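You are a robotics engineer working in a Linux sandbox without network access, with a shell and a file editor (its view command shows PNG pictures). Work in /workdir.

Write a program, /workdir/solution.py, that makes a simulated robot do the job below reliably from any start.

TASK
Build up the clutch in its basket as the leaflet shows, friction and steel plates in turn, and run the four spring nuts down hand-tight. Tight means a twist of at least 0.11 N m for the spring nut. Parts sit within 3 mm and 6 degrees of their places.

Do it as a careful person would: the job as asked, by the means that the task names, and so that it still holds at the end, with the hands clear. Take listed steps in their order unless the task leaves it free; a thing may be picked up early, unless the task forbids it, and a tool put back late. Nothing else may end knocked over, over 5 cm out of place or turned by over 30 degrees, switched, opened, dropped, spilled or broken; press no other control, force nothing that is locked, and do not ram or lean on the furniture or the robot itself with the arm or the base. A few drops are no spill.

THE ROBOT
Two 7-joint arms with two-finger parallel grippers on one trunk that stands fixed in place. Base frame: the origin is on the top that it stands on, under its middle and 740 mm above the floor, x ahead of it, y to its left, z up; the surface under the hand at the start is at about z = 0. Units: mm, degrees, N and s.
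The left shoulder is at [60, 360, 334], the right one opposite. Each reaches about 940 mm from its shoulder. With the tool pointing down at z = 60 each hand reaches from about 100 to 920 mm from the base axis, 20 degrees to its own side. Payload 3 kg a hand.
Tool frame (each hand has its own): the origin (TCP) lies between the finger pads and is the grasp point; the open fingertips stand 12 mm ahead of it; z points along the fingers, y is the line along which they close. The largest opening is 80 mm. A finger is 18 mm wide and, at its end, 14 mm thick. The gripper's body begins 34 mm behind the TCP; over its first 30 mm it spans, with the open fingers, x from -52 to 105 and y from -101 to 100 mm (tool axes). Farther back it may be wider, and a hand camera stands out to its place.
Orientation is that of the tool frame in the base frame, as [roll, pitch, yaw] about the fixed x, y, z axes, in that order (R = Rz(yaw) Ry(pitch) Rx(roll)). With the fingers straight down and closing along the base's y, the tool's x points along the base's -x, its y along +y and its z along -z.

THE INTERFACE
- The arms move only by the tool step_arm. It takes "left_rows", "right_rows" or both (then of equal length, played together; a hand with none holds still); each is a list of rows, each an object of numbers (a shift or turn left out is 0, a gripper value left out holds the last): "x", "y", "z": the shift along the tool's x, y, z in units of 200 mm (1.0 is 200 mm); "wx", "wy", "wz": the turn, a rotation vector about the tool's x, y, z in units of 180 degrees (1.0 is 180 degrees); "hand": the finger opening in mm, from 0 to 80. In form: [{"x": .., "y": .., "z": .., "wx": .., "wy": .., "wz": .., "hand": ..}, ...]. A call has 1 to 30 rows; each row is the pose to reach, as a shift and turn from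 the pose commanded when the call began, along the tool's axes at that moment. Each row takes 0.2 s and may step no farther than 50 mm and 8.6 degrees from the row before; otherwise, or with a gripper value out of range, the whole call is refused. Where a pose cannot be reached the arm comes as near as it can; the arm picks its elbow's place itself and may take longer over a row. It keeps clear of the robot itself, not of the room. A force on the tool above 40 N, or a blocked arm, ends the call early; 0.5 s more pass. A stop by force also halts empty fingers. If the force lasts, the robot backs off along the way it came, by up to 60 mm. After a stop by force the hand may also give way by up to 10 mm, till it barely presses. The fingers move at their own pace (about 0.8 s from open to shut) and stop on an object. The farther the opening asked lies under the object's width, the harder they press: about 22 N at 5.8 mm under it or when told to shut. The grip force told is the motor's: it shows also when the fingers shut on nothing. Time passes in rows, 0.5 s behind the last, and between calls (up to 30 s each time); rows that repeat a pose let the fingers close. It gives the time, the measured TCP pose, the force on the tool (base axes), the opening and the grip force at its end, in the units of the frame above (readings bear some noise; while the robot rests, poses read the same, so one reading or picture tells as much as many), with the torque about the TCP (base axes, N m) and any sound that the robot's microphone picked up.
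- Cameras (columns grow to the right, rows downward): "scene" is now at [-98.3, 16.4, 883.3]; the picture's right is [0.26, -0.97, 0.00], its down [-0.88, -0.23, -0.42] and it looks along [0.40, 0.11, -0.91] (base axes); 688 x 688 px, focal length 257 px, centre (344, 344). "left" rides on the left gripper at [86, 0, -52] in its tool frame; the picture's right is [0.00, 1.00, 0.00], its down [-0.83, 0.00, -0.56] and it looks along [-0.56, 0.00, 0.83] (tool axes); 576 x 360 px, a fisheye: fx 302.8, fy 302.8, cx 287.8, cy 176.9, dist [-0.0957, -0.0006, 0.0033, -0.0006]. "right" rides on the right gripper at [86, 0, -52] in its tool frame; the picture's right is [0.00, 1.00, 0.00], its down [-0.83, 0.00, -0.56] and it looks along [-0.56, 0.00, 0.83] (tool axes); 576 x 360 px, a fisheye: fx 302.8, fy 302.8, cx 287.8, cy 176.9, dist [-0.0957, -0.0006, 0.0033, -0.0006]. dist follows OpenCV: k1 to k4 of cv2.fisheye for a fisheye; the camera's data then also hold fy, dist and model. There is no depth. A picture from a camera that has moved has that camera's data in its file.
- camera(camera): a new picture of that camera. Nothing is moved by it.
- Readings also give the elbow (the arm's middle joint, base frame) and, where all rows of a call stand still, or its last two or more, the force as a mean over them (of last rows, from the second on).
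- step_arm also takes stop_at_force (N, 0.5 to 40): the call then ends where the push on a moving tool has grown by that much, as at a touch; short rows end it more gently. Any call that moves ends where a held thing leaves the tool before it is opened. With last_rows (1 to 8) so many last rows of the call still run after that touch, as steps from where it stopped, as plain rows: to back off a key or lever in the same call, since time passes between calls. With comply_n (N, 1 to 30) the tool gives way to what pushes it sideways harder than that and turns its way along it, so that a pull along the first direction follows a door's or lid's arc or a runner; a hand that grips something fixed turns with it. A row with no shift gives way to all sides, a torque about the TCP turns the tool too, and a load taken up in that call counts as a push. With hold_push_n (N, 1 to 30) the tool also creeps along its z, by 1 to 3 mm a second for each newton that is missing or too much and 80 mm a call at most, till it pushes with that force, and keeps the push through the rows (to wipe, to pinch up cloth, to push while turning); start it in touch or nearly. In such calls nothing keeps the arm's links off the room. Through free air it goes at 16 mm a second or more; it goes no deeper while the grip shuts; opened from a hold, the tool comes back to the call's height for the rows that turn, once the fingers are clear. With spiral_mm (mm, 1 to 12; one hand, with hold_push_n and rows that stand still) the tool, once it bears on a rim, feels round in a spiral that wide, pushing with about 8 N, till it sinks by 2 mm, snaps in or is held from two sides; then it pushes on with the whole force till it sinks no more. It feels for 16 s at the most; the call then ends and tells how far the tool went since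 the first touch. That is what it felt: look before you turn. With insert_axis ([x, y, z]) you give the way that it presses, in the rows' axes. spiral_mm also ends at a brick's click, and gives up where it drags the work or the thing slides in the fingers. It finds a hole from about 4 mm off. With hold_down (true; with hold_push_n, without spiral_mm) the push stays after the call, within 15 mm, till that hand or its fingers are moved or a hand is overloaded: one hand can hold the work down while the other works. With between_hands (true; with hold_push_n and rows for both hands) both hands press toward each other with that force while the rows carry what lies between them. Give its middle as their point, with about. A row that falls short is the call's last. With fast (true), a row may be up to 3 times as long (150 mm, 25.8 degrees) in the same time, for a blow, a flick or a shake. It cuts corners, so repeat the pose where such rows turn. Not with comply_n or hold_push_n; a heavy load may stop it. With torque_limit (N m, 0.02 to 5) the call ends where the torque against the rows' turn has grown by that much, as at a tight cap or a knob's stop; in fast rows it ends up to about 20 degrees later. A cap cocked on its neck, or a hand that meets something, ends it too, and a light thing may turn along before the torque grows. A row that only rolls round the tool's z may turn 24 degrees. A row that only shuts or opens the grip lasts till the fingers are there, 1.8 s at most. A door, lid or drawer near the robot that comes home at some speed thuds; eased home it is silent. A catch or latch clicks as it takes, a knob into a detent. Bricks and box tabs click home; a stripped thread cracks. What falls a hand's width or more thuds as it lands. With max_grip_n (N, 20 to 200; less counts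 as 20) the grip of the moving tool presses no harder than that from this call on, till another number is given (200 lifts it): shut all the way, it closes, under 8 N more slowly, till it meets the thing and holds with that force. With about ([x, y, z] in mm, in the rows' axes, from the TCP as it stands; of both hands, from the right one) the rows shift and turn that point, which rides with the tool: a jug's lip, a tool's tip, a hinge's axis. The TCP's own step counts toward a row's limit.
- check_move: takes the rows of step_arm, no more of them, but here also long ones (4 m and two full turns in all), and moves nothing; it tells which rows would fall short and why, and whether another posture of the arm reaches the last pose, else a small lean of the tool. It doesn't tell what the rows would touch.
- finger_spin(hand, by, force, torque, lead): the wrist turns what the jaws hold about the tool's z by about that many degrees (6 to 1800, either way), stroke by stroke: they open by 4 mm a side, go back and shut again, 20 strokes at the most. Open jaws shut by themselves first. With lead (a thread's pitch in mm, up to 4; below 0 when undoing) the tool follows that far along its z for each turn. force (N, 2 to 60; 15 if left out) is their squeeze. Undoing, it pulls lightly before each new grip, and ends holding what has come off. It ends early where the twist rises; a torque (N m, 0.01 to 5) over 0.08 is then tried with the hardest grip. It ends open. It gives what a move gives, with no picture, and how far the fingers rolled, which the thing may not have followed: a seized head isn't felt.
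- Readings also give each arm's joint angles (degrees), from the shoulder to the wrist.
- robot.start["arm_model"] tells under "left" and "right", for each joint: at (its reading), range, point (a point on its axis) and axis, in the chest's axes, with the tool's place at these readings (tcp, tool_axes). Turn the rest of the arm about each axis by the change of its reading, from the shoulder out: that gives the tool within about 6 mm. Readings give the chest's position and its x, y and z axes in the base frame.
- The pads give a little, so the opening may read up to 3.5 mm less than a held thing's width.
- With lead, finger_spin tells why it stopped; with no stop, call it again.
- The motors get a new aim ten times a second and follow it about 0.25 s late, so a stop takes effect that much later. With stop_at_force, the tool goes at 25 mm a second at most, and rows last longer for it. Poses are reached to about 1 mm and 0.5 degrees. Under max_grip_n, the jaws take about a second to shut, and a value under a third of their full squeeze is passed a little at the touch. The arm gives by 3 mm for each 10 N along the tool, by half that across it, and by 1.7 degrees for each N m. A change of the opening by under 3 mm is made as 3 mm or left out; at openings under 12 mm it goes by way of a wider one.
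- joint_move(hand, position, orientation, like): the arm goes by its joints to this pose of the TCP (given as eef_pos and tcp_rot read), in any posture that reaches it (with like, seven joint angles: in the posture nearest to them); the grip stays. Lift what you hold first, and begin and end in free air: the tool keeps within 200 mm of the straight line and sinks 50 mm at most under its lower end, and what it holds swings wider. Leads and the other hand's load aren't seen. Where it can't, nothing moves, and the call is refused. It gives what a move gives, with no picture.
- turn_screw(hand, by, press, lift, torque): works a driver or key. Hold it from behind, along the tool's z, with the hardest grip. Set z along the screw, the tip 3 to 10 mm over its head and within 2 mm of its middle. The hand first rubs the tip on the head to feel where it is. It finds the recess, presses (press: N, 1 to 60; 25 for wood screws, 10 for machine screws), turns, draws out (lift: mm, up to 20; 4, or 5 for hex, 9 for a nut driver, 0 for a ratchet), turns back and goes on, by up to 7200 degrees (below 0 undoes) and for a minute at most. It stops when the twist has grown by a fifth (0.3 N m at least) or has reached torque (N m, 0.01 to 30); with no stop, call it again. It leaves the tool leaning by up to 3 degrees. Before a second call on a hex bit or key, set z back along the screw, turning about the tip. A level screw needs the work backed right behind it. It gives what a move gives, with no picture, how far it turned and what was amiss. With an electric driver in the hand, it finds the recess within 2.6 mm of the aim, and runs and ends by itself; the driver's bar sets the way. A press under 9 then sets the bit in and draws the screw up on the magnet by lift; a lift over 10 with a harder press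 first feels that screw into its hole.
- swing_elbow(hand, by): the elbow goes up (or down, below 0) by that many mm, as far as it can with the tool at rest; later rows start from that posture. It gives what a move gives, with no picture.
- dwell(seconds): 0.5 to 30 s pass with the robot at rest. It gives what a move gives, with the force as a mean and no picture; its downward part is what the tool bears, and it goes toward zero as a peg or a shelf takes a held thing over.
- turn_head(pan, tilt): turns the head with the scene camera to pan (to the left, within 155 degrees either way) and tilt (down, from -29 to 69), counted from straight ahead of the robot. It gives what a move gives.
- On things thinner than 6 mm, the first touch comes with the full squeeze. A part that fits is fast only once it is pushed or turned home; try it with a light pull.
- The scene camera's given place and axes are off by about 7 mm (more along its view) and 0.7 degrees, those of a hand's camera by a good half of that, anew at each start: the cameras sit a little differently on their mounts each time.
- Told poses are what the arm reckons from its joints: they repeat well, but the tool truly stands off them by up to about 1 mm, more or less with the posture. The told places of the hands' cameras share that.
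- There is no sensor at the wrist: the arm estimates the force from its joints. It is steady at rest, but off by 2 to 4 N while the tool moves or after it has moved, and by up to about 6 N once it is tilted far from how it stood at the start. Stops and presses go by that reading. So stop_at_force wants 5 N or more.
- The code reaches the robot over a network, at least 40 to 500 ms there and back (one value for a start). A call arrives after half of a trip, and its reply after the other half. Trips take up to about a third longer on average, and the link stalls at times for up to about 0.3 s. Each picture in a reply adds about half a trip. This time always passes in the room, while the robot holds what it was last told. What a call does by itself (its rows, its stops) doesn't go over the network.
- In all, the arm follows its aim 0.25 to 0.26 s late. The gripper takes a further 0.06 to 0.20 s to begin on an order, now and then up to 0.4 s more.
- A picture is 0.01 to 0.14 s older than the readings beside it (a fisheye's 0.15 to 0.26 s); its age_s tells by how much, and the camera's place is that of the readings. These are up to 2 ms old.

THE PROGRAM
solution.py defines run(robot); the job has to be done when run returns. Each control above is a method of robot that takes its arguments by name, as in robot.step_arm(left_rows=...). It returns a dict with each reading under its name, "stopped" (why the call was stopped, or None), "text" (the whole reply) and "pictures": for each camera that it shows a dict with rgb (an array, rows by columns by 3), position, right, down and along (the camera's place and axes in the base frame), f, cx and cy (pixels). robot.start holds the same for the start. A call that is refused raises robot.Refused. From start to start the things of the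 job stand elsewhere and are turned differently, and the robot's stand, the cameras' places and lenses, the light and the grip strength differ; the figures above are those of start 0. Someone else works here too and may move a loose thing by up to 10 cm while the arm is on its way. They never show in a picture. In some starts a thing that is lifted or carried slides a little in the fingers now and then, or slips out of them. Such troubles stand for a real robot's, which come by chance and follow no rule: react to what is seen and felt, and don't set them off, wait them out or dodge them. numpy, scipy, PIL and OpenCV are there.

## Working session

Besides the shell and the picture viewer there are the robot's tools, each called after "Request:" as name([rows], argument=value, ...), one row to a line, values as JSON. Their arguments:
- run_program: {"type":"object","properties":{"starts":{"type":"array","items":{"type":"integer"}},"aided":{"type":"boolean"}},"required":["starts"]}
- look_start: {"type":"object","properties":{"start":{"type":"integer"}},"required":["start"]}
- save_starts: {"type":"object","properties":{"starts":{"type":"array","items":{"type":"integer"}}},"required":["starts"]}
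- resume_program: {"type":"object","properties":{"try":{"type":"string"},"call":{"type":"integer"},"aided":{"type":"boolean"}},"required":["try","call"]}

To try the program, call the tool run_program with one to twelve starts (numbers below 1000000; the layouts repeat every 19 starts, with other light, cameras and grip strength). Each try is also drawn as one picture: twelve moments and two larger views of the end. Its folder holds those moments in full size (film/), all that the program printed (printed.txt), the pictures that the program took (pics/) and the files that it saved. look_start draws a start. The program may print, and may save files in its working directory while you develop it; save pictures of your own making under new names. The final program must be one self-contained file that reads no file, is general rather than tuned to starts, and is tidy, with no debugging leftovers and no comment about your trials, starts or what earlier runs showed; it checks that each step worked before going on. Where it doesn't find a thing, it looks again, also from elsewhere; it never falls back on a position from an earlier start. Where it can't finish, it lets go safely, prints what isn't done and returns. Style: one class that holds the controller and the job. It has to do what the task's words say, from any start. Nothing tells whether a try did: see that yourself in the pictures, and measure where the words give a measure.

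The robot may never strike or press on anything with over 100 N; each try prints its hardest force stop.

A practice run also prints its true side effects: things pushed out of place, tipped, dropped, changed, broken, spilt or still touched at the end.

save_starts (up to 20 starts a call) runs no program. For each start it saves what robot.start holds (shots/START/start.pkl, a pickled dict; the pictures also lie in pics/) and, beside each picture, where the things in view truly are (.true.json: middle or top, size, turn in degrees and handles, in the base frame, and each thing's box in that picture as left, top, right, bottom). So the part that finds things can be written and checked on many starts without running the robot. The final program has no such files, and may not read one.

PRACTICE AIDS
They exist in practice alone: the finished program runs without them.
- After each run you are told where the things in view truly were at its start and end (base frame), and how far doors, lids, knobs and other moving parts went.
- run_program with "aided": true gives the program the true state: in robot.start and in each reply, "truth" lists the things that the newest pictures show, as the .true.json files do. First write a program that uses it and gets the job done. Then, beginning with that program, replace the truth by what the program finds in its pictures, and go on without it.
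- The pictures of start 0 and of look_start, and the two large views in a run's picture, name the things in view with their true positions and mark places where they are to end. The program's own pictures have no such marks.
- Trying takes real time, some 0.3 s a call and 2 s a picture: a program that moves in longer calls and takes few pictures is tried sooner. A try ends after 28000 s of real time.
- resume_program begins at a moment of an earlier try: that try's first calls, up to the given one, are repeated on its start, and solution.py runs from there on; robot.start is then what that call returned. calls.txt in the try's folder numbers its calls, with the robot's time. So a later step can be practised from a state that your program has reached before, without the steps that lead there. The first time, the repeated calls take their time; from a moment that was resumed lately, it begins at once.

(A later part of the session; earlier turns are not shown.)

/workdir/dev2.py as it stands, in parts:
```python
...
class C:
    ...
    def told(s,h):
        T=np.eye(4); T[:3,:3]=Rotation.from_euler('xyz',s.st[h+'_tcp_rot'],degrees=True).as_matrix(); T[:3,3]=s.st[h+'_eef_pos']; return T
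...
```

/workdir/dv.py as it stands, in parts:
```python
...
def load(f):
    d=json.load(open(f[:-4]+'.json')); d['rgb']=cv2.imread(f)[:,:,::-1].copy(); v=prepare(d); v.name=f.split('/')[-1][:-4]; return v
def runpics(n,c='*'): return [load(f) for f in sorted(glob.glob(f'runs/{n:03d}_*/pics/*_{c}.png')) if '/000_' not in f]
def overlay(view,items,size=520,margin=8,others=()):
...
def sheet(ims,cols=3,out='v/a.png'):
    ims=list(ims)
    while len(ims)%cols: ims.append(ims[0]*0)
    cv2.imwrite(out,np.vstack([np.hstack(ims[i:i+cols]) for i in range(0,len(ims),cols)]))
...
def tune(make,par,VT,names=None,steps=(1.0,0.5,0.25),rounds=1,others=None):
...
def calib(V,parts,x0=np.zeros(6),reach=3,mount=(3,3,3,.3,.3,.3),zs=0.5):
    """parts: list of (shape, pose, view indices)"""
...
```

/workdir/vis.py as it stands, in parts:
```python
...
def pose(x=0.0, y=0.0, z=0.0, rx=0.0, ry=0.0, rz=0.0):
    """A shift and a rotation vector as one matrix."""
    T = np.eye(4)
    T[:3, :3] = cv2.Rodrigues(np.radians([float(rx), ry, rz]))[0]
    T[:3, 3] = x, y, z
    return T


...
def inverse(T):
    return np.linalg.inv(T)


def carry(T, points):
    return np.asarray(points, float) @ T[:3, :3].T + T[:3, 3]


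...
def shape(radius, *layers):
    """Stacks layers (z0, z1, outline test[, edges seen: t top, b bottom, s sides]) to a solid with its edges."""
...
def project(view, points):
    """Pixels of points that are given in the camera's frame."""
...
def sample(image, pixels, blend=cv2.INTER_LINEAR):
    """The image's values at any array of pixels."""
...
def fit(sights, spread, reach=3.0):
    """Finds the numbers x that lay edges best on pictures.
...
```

```bash
cd /workdir; cat > t6.py <<'EOF'
from dv import *
V=runpics(15,'left'); O=pickle.load(open('runs/015_start0/o.pkl','rb')); xl=np.load('xl.npy'); ims=[]
def box(x0,x1,y0,y1,z0,z1):
    t=np.linspace(0,1,40)[:,None]; C=np.array([[x,y,z] for x in(x0,x1) for y in(y0,y1) for z in(z0,z1)])
    return np.vstack([a+(b-a)*t for i,a in enumerate(C) for b in C[i+1:] if (a!=b).sum()==1])
for v,T in zip(V,O):
    im=cv2.resize(v.rgb[:,:,::-1],None,fx=2,fy=2,interpolation=cv2.INTER_CUBIC)
    for P,c in ((box(-31.5,31.5,-101,100,-100,-34),(0,255,0)),(box(-52,-52.1,-100,100,-45,-45.1),(0,0,255)),(box(70,100,-20,20,-80,-54),(255,0,255))):
        for p in project(v,carry(inverse(v.told@pose(*xl))@T,P)): cv2.circle(im,tuple(np.rint(p*2+.5).astype(int)),1,c,-1)
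    ims.append(im[::-1,::-1][:,200:950])
sheet(ims,3)
EOF
python t6.py
```

```text
(no output)
```

View /workdir/v/a.png

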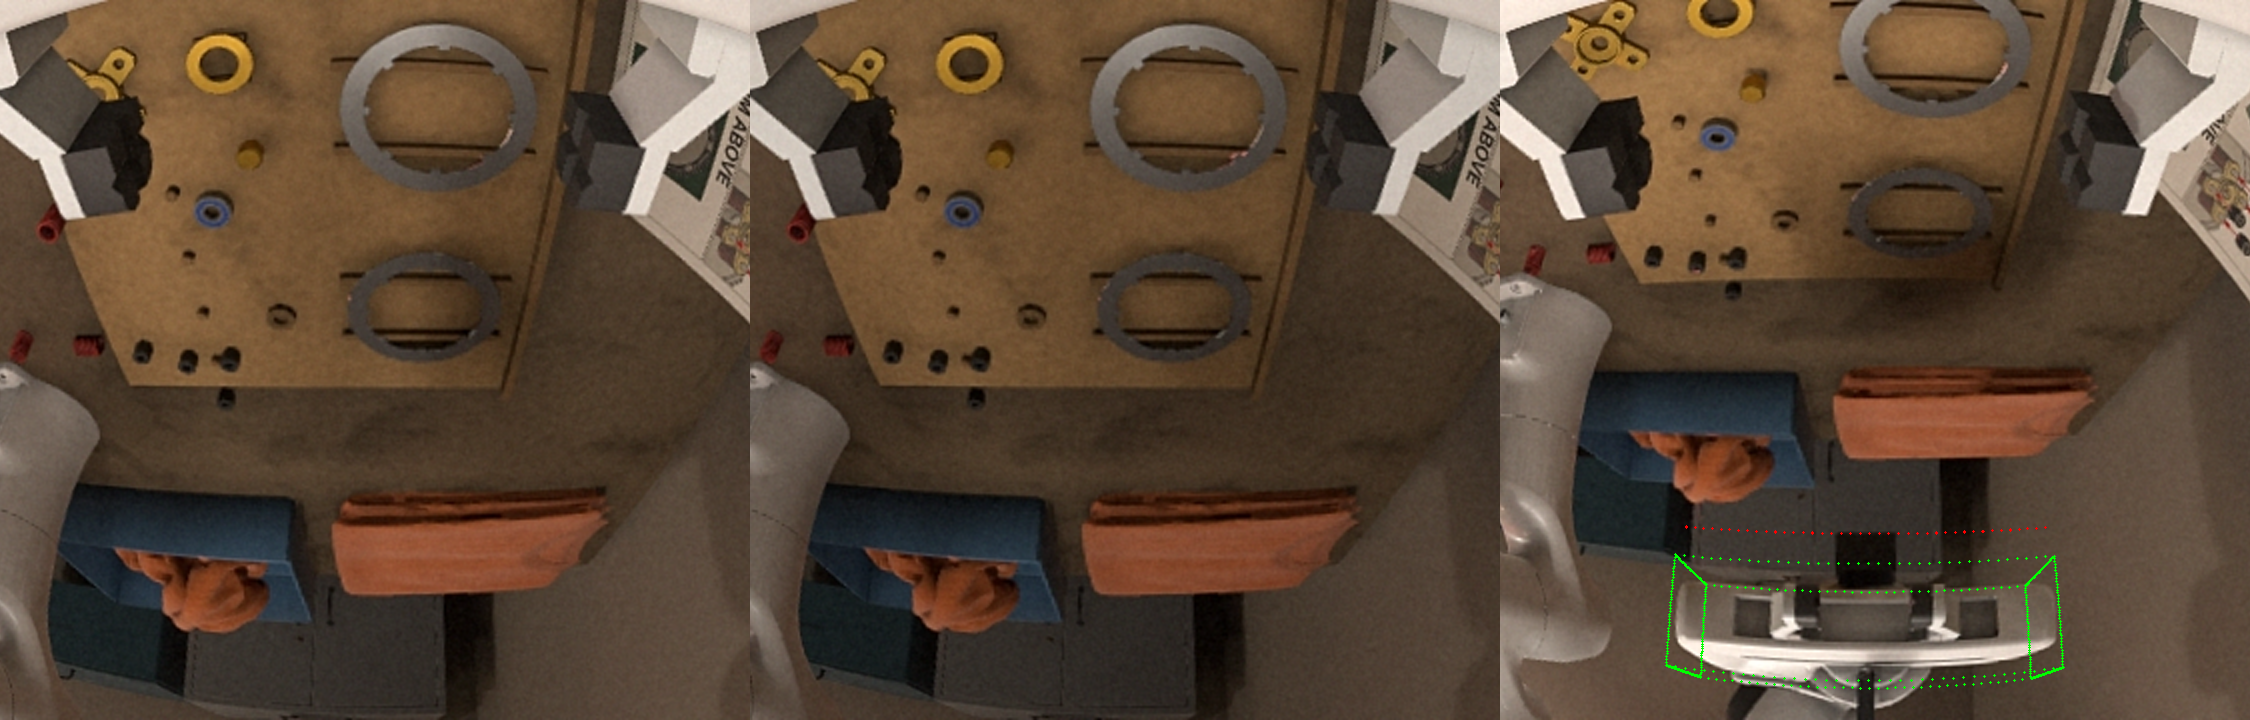

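```bash
cd /workdir; cat > parts0.py <<'EOF'
from vis import *
SH=dict(
 basket=shape(76,(9,25.6,lambda g:g.square<70),(25.6,42.7,lambda g:g.r<62.6,'t'),(42.7,67.4,lambda g:(g.r>56.9)&(g.r<62.6)&(g.across8>7.7)),
   (67.4,70.4,lambda g:(g.r>59.3)&(g.r<62.6)&(g.across8>10.3),'t'),(42.7,45.7,lambda g:g.r<9.5,'t'),(45.7,58.6,lambda g:g.square<7.2,'ts'),(58.6,60.6,lambda g:g.square<5.1,'t')),
 washer=shape(20,(0,3,lambda g:(g.r<19)&(g.r>10.3),'tb')),
 hub=shape(56,(0,3,lambda g:g.r<55,'tb'),(3,15,lambda g:(g.r<38)&(g.square>7.2),'t'),(3,13,lambda g:(g.r<41.3)&(g.r>37)&(g.across8>4.6)),(15,41.4,lambda g:g.post<5.5),(41.4,58,lambda g:g.post<2.9,'ts')),
 friction=shape(65,(0,3,lambda g:((g.r<55)|(g.along8<62.8)&(g.across8<6.2))&(g.r>42.6),'t')),
 steel=shape(56,(0,1.8,lambda g:(g.r<55)&((g.r>41.8)|(g.along8>38.8)&(g.across8<2.9)),'t')),
 pressure=shape(56,(0,4,lambda g:(g.r<55)&(g.post>6.3),'tb'),(4,15.6,lambda g:g.r<13.3)),
 spring=shape(10,(0,24,lambda g:(g.r<9)&(g.r>6.3))),
 lifter=shape(40,(0,4.5,lambda g:((g.r<16.4)|(g.along4<35)&(g.across4<9)&(g.along4+g.across4<40))&(g.post>3.5)&(g.r>5.9),'tb'),(4.5,9,lambda g:(g.r<16.4)&(g.r>14.2),'t')),
 nut=shape(9,(0,2.4,lambda g:g.r<6.5,'b'),(2.4,15,lambda g:(g.r<8)&(g.r>3.4))),
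 bearing=shape(14,(0,8.8,lambda g:(g.r<13)&(g.r>5.4)),(8.8,8.8,lambda g:(g.r<11)&(g.r>7.5),'t')),
 pin=shape(9,(0,7.6,lambda g:g.r<4,'bs'),(7.6,16,lambda g:g.r<8),(16,18,lambda g:g.r<6.5,'t')))
EOF
cat > t7.py <<'EOF'
from dv import *
from parts0 import SH
import time
def pics(s,c): return [load(f) for f in sorted(glob.glob(f'runs/014_start{s}/pics/*_{c}.png'))[1:]]
M={}
for s in (6,7,11,13,16,17):
    bx=232 if s==7 else 282
    for c,k in (('right',4),('left',2)):
        V=pics(s,c)[k:]; t=time.time()
        x,C,O=calib(V,[(SH['basket'],pose(bx+1,129,0),range(4))],reach=9,mount=(4,4,4,.5,.5,.5))
        x,C,O=calib(V,[(SH['basket'],O[0],range(4))],x,reach=3); M[s,c]=x
        print(s,c,time.time()-t)
pickle.dump(M,open('mounts.pkl','wb'))
EOF
python t7.py | sed 's/nuis.*//'
```

```text
mount [ 2.67  0.3  -3.35 -0.01 -0.09  0.24] [array([281.08, 129.86,  -0.18,  -0.24])] shares [0.48 0.42 0.45 0.52] 
mount [ 2.76  0.26 -3.28 -0.01 -0.12  0.29] [array([281.05, 129.87,  -0.27,  -0.3 ])] shares [0.48 0.42 0.45 0.52] 
6 right 0.40644311904907227
mount [ 0.11  2.69 14.2  -0.13 -0.2  -0.26] [array([280.93, 130.01,   0.19,  -0.26])] shares [0.4  0.51 0.45 0.37] 
mount [ 0.08  2.71 14.24 -0.13 -0.2  -0.28] [array([280.89, 130.02,   0.19,  -0.24])] shares [0.4  0.51 0.45 0.37] 
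6 left 0.3537602424621582
mount [-3.68 -1.66  9.55 -0.12  0.44  0.1 ] [array([232.78, 129.75,   0.06,  -0.23])] shares [0.53 0.44 0.41 0.53] 
mount [-3.74 -1.69  9.63 -0.12  0.47  0.07] [array([232.78, 129.75,   0.  ,  -0.2 ])] shares [0.53 0.44 0.41 0.53] 
7 right 0.3830583095550537
mount [-1.49  0.61 -5.82 -0.02  0.23  0.12] [array([232.49, 130.15,   0.13,  -0.08])] shares [0.43 0.47 0.43 0.41] 
mount [-1.51  0.68 -5.96 -0.02  0.23  0.12] [array([232.49, 130.15,   0.29,  -0.08])] shares [0.43 0.48 0.43 0.41] 
7 left 0.3937098979949951
mount [ 2.77  1.38 -5.92 -0.31  0.34  0.42] [array([281.19, 129.69,  -0.2 ,  -0.39])] shares [0.52 0.43 0.44 0.51] 
mount [ 2.85  1.33 -5.87 -0.32  0.32  0.47] [array([281.17, 129.7 ,  -0.27,  -0.44])] shares [0.52 0.43 0.45 0.51] 
11 right 0.3506026268005371
mount [-1.71 -1.38  3.09 -0.08 -0.14  0.72] [array([281.45, 129.94,  -0.24,  -0.28])] shares [0.39 0.53 0.42 0.43] 
mount [-1.56 -1.49  3.29 -0.08 -0.19  0.81] [array([281.45, 130.  ,  -0.46,  -0.38])] shares [0.39 0.53 0.42 0.43] 
11 left 0.34891343116760254
mount [ 0.96  0.05  5.85 -0.17 -0.22  0.53] [array([281.42, 131.11,  -0.1 ,  -0.28])] shares [0.5  0.45 0.4  0.49] 
mount [ 1.1  -0.    5.98 -0.17 -0.26  0.62] [array([281.39, 131.13,  -0.23,  -0.38])] shares [0.5  0.45 0.4  0.49] 
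13 right 0.36583566665649414
mount [ 0.78 -1.83  3.02 -0.1   0.04 -0.03] [array([281.69, 130.16,   0.01,  -0.37])] shares [0.4  0.52 0.43 0.42] 
mount [ 0.78 -1.87  3.07 -0.11  0.04 -0.01] [array([281.66, 130.18,  -0.03,  -0.38])] shares [0.4  0.52 0.43 0.44] 
13 left 0.39214134216308594
mount [ 6.87 -6.92 10.58  0.03  0.22  0.42] [array([283.01, 130.04,   0.16,  -0.16])] shares [0.52 0.43 0.45 0.53] 
mount [ 6.98 -6.94 10.63  0.03  0.2   0.48] [array([283.  , 130.05,   0.15,  -0.23])] shares [0.52 0.43 0.45 0.53] 
16 right 0.3894486427307129
mount [-4.09  3.49  2.09 -0.03 -0.02  0.01] [array([282.22, 130.37,   0.04,  -0.15])] shares [0.48 0.57 0.52 0.48] 
mount [-4.11  3.51  2.07 -0.03 -0.01  0.  ] [array([282.21, 130.38,   0.05,  -0.14])] shares [0.48 0.57 0.52 0.48] 
16 left 0.3992431163787842
mount [-4.75 -5.16  6.26 -0.35  0.39 -0.38] [array([282.24, 128.67,  -0.1 ,  -0.11])] shares [0.52 0.41 0.44 0.51] 
mount [-4.89 -5.27  6.44 -0.37  0.44 -0.46] [array([282.24, 128.65,  -0.27,  -0.01])] shares [0.52 0.41 0.44 0.51] 
17 right 0.3223121166229248
mount [ 4.1  -0.79 -4.95 -0.44  0.01  0.14] [array([282.16, 129.46,  -0.2 ,  -0.16])] shares [0.42 0.53 0.46 0.42] 
mount [ 4.16 -0.87 -4.86 -0.45 -0.    0.17] [array([282.15, 129.49,  -0.31,  -0.2 ])] shares [0.42 0.53 0.46 0.42] 
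17 left 0.32023119926452637
```

```bash
cd /workdir; cat > t8.py <<'EOF'
from dv import *
M=pickle.load(open('mounts.pkl','rb'))
def pics(s,c): return [load(f) for f in sorted(glob.glob(f'runs/014_start{s}/pics/*_{c}.png'))[1:]]
N=pose(86,0,-51.6)@pose(ry=-34.22)@pose(rz=90)
def mk(p): return shape(30,(p.z0,p.z1,lambda g:(abs(g.x)<p.w)&(g.y>p.y0)&(g.y<p.y1)),(p.z2,p.z1,lambda g:(abs(g.x)<p.w)&(g.y>p.y1)&(g.y<p.y2)))
par=dict(z0=-6,z1=11,w=9,y0=0,y1=8.5,y2=13,z2=-3)
VT=[]
for (s,c),x in M.items():
    v=pics(s,c)[3 if c=='right' else 1]; v.name=f'{s}{c}'
    for a in (0,180): VT.append((v,inverse(N@pose(*x))@pose(rz=a)@pose(y=40)))
par=tune(mk,par,VT,steps=(1,.5,.25))
S=mk(Record(**par))
for i in range(0,24,2):
    x,sh=fit([(v,S,lambda x,T=T:pose(*x)@T,()) for v,T in VT[i:i+2]],[1,1,1]); print(VT[i][0].name,x,sh)
sheet([overlay(VT[i][0],[(S,VT[i][1])],400,40) for i in (0,2,4,7,9,16,17,20)],4)
EOF
python t8.py
```

```text
0.356 {'z0': -4.75, 'z1': 12.25, 'w': 9.25, 'y0': 0, 'y1': 9.0, 'y2': 14.0, 'z2': 0.0}
6right [-0.19 -0.12  0.17] [0.37 0.42]
6left [-0.04  0.07 -0.47] [0.31 0.39]
7right [ 0.15 -0.07  0.02] [0.38 0.39]
7left [ 0.03  0.26 -0.08] [0.33 0.36]
11right [-0.29 -0.14 -0.01] [0.31 0.4 ]
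11left [-0.27 -0.13  0.06] [0.3  0.37]
13right [-0.52 -0.41  0.32] [0.37 0.39]
13left [-0.33 -0.28  0.1 ] [0.3  0.35]
16right [-0.18  0.05 -0.24] [0.35 0.41]
16left [-0.12  0.21 -0.2 ] [0.39 0.37]
17right [ 0.44 -0.2   0.14] [0.38 0.41]
17left [-0.35 -0.24  0.18] [0.32 0.39]
```

View /workdir/v/a.png

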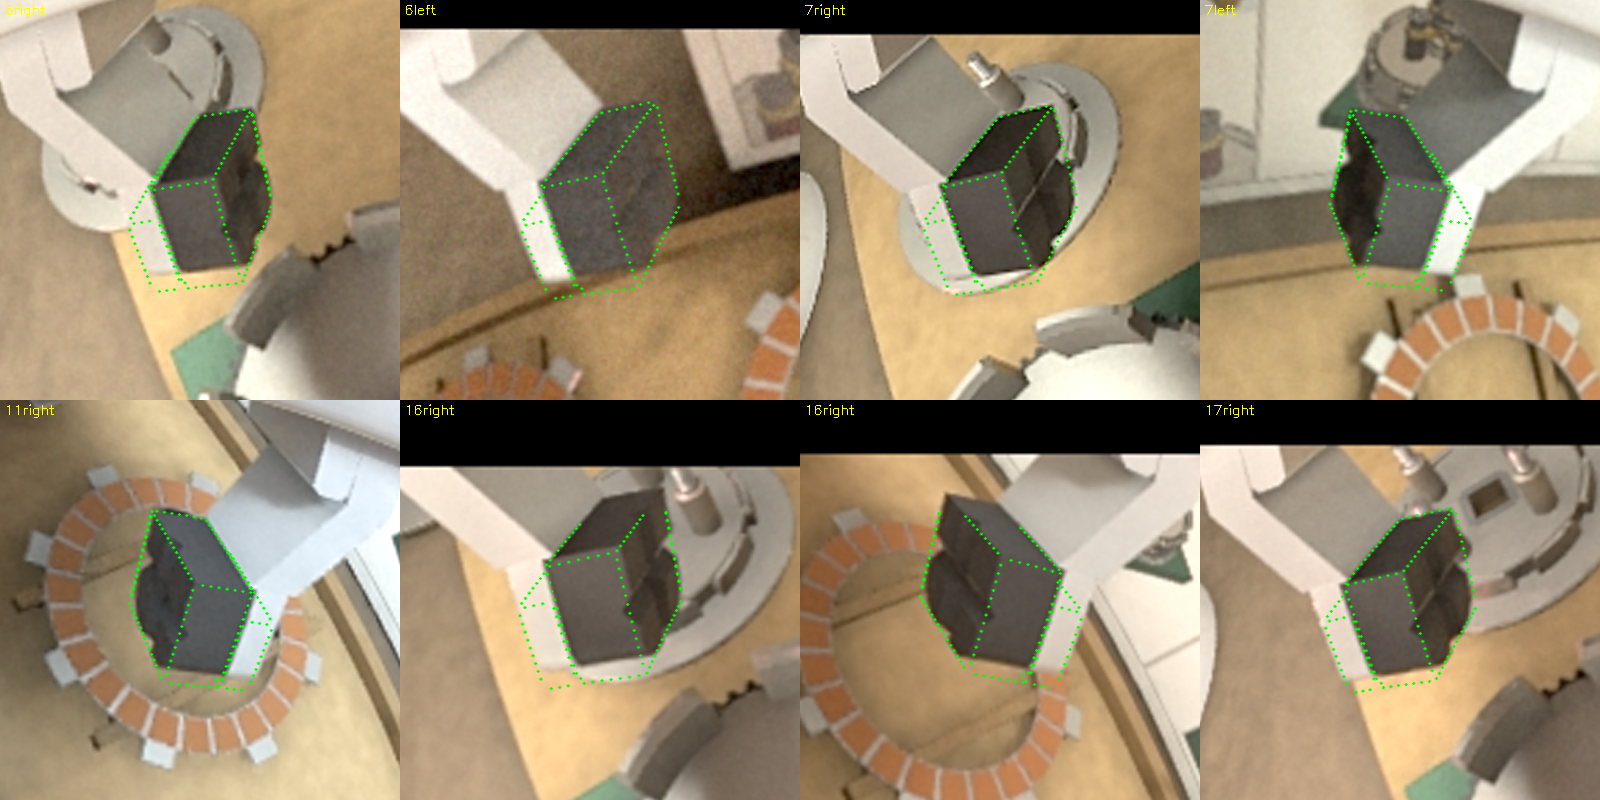

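```bash
cd /workdir; cat > t9.py <<'EOF'
from dv import *
import re,ast
M=pickle.load(open('mounts.pkl','rb'))
def pics(s,c): return [load(f) for f in sorted(glob.glob(f'runs/014_start{s}/pics/*_{c}.png'))[1:]]
TR={}
for l in open('all_truth.txt'):
    if l.startswith('START'): s=int(l.split()[1]); TR[s]=[]; continue
    m=re.match(r'\s+([a-z ]+) (\[.*?\]) (\[.*?\]) (\S+) (\d+)',l); TR[s].append((m[1],np.array(ast.literal_eval(m[2])),float(m[4]),int(m[5])))
if __name__=='__main__':
  G={'thrust washer':(11,18,22,28),'clutch hub':(0,50,60,66),'friction plate':(44,54,60,68),'steel plate':(44,54,60,68),'pressure plate':(0,50,60,66),'lifter plate':(7,15,38,44),'clutch spring':(0,8,15,20),'release bearing':(6,12,17,22),'push pin':(0,7,13,18),'spring nut':(0,7,13,18),'basket':(66,69,103,108)}
  out={}
  for (s,c),x in M.items():
    for v in pics(s,c)[:4 if c=='right' else 2]:
        E=inverse(v.told@pose(*x)); L=np.log(v.smooth+6)
        for n,p,_,_ in TR[s]+[('basket',np.array([232 if s==7 else 282,130,25]),0,0)]:
            a,b,c2,d=G[n]; t=np.linspace(0,6.28,40)[:,None]; 
            def ring(a,b):
                r=np.linspace(a,b,6); P=np.stack([r*np.cos(t),r*np.sin(t),0*r*t],-1).reshape(-1,3)+p; U=project(v,carry(E,P)); return sample(L,U),sample(v.valid,U,0).min()
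            (i,ok),(o,ok2)=ring(a,b),ring(c2,d)
            if n=='basket':
                P=np.array([[60,60,0],[60,-60,0],[-60,60,0],[-60,-60,0]])+p; i=sample(L,project(v,carry(E,P))); i=np.median(i,0)[None]
            if ok and ok2:
                e=i.mean(0)-np.median(o,0); out.setdefault(n,[]).append([e[0]-e[1],e[2]-e[1],e[1]])
  for n,a in out.items(): a=np.array(a); print('%-16s'%n,len(a),np.median(a,0),np.percentile(a,10,0),np.percentile(a,90,0))
EOF
python t9.py
```

```text
clutch spring    48 [ 0.73  0.11 -0.88] [ 0.44  0.07 -1.17] [ 0.87  0.25 -0.54]
lifter plate     22 [ 0.01 -0.39 -0.2 ] [-0.03 -0.41 -0.3 ] [ 0.02 -0.37  0.14]
push pin         21 [ 0.07 -0.64 -0.15] [-0.1  -0.75 -0.34] [0.15 0.01 0.7 ]
release bearing  25 [-0.25  0.5  -0.23] [-0.29  0.34 -0.36] [-0.11  0.56  0.15]
spring nut       12 [-0.1   0.16 -0.65] [-0.12  0.12 -0.92] [-0.07  0.26 -0.34]
thrust washer    22 [ 0.03 -0.46  0.03] [-0.   -0.52 -0.26] [ 0.06 -0.38  0.25]
steel plate      23 [-0.19  0.33  0.09] [-0.21  0.31 -0.18] [-0.15  0.35  0.31]
friction plate   30 [ 0.16  0.01 -0.19] [ 0.09 -0.02 -0.28] [ 0.18  0.08 -0.11]
basket           7 [-0.47  0.13 -0.07] [-0.5   0.06 -0.27] [-0.45  0.17  0.05]
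pressure plate   5 [-0.18  0.29  0.37] [-0.18  0.25  0.32] [-0.17  0.29  0.49]
clutch hub       2 [-0.13  0.23 -0.07] [-0.13  0.23 -0.09] [-0.12  0.24 -0.06]
```

```bash
cd /workdir; cat > t10.py <<'EOF'
from t9 import *
def rect(v,x,x0,x1,y0,y1,z,res):
    X,Y=np.meshgrid(np.arange(x1,x0,-res),np.arange(y1,y0,-res),indexing='ij')
    im=cv2.remap(v.rgb[:,:,::-1].copy(),np.float32(project(v,carry(inverse(v.told@pose(*x)),np.stack([X,Y,0*X+z],-1)))),None,cv2.INTER_CUBIC)
    for gx in range(int(np.ceil(x0/50))*50,x1,50):
        cv2.line(im,(0,int((x1-gx)/res)),(im.shape[1],int((x1-gx)/res)),(255,255,0),1); cv2.putText(im,str(gx),(2,int((x1-gx)/res)-2),0,.4,(0,255,255))
    for gy in range(int(np.ceil(y0/50))*50,y1,50):
        cv2.line(im,(int((y1-gy)/res),0),(int((y1-gy)/res),im.shape[0]),(255,255,0),1); cv2.putText(im,str(gy),(int((y1-gy)/res)+2,12),0,.4,(0,255,255))
    return im
R=pics(11,'right'); L=pics(11,'left'); xr=M[11,'right']; xl=M[11,'left']
a=rect(R[0],xr,170,570,-330,-30,9,.5); b=rect(R[2],xr,170,570,-250,50,16,.5); c=rect(L[0],xl,170,570,300,600,9,.5)
sheet([a,b,c],3)
EOF
python t10.py
```

```text
(no output)
```

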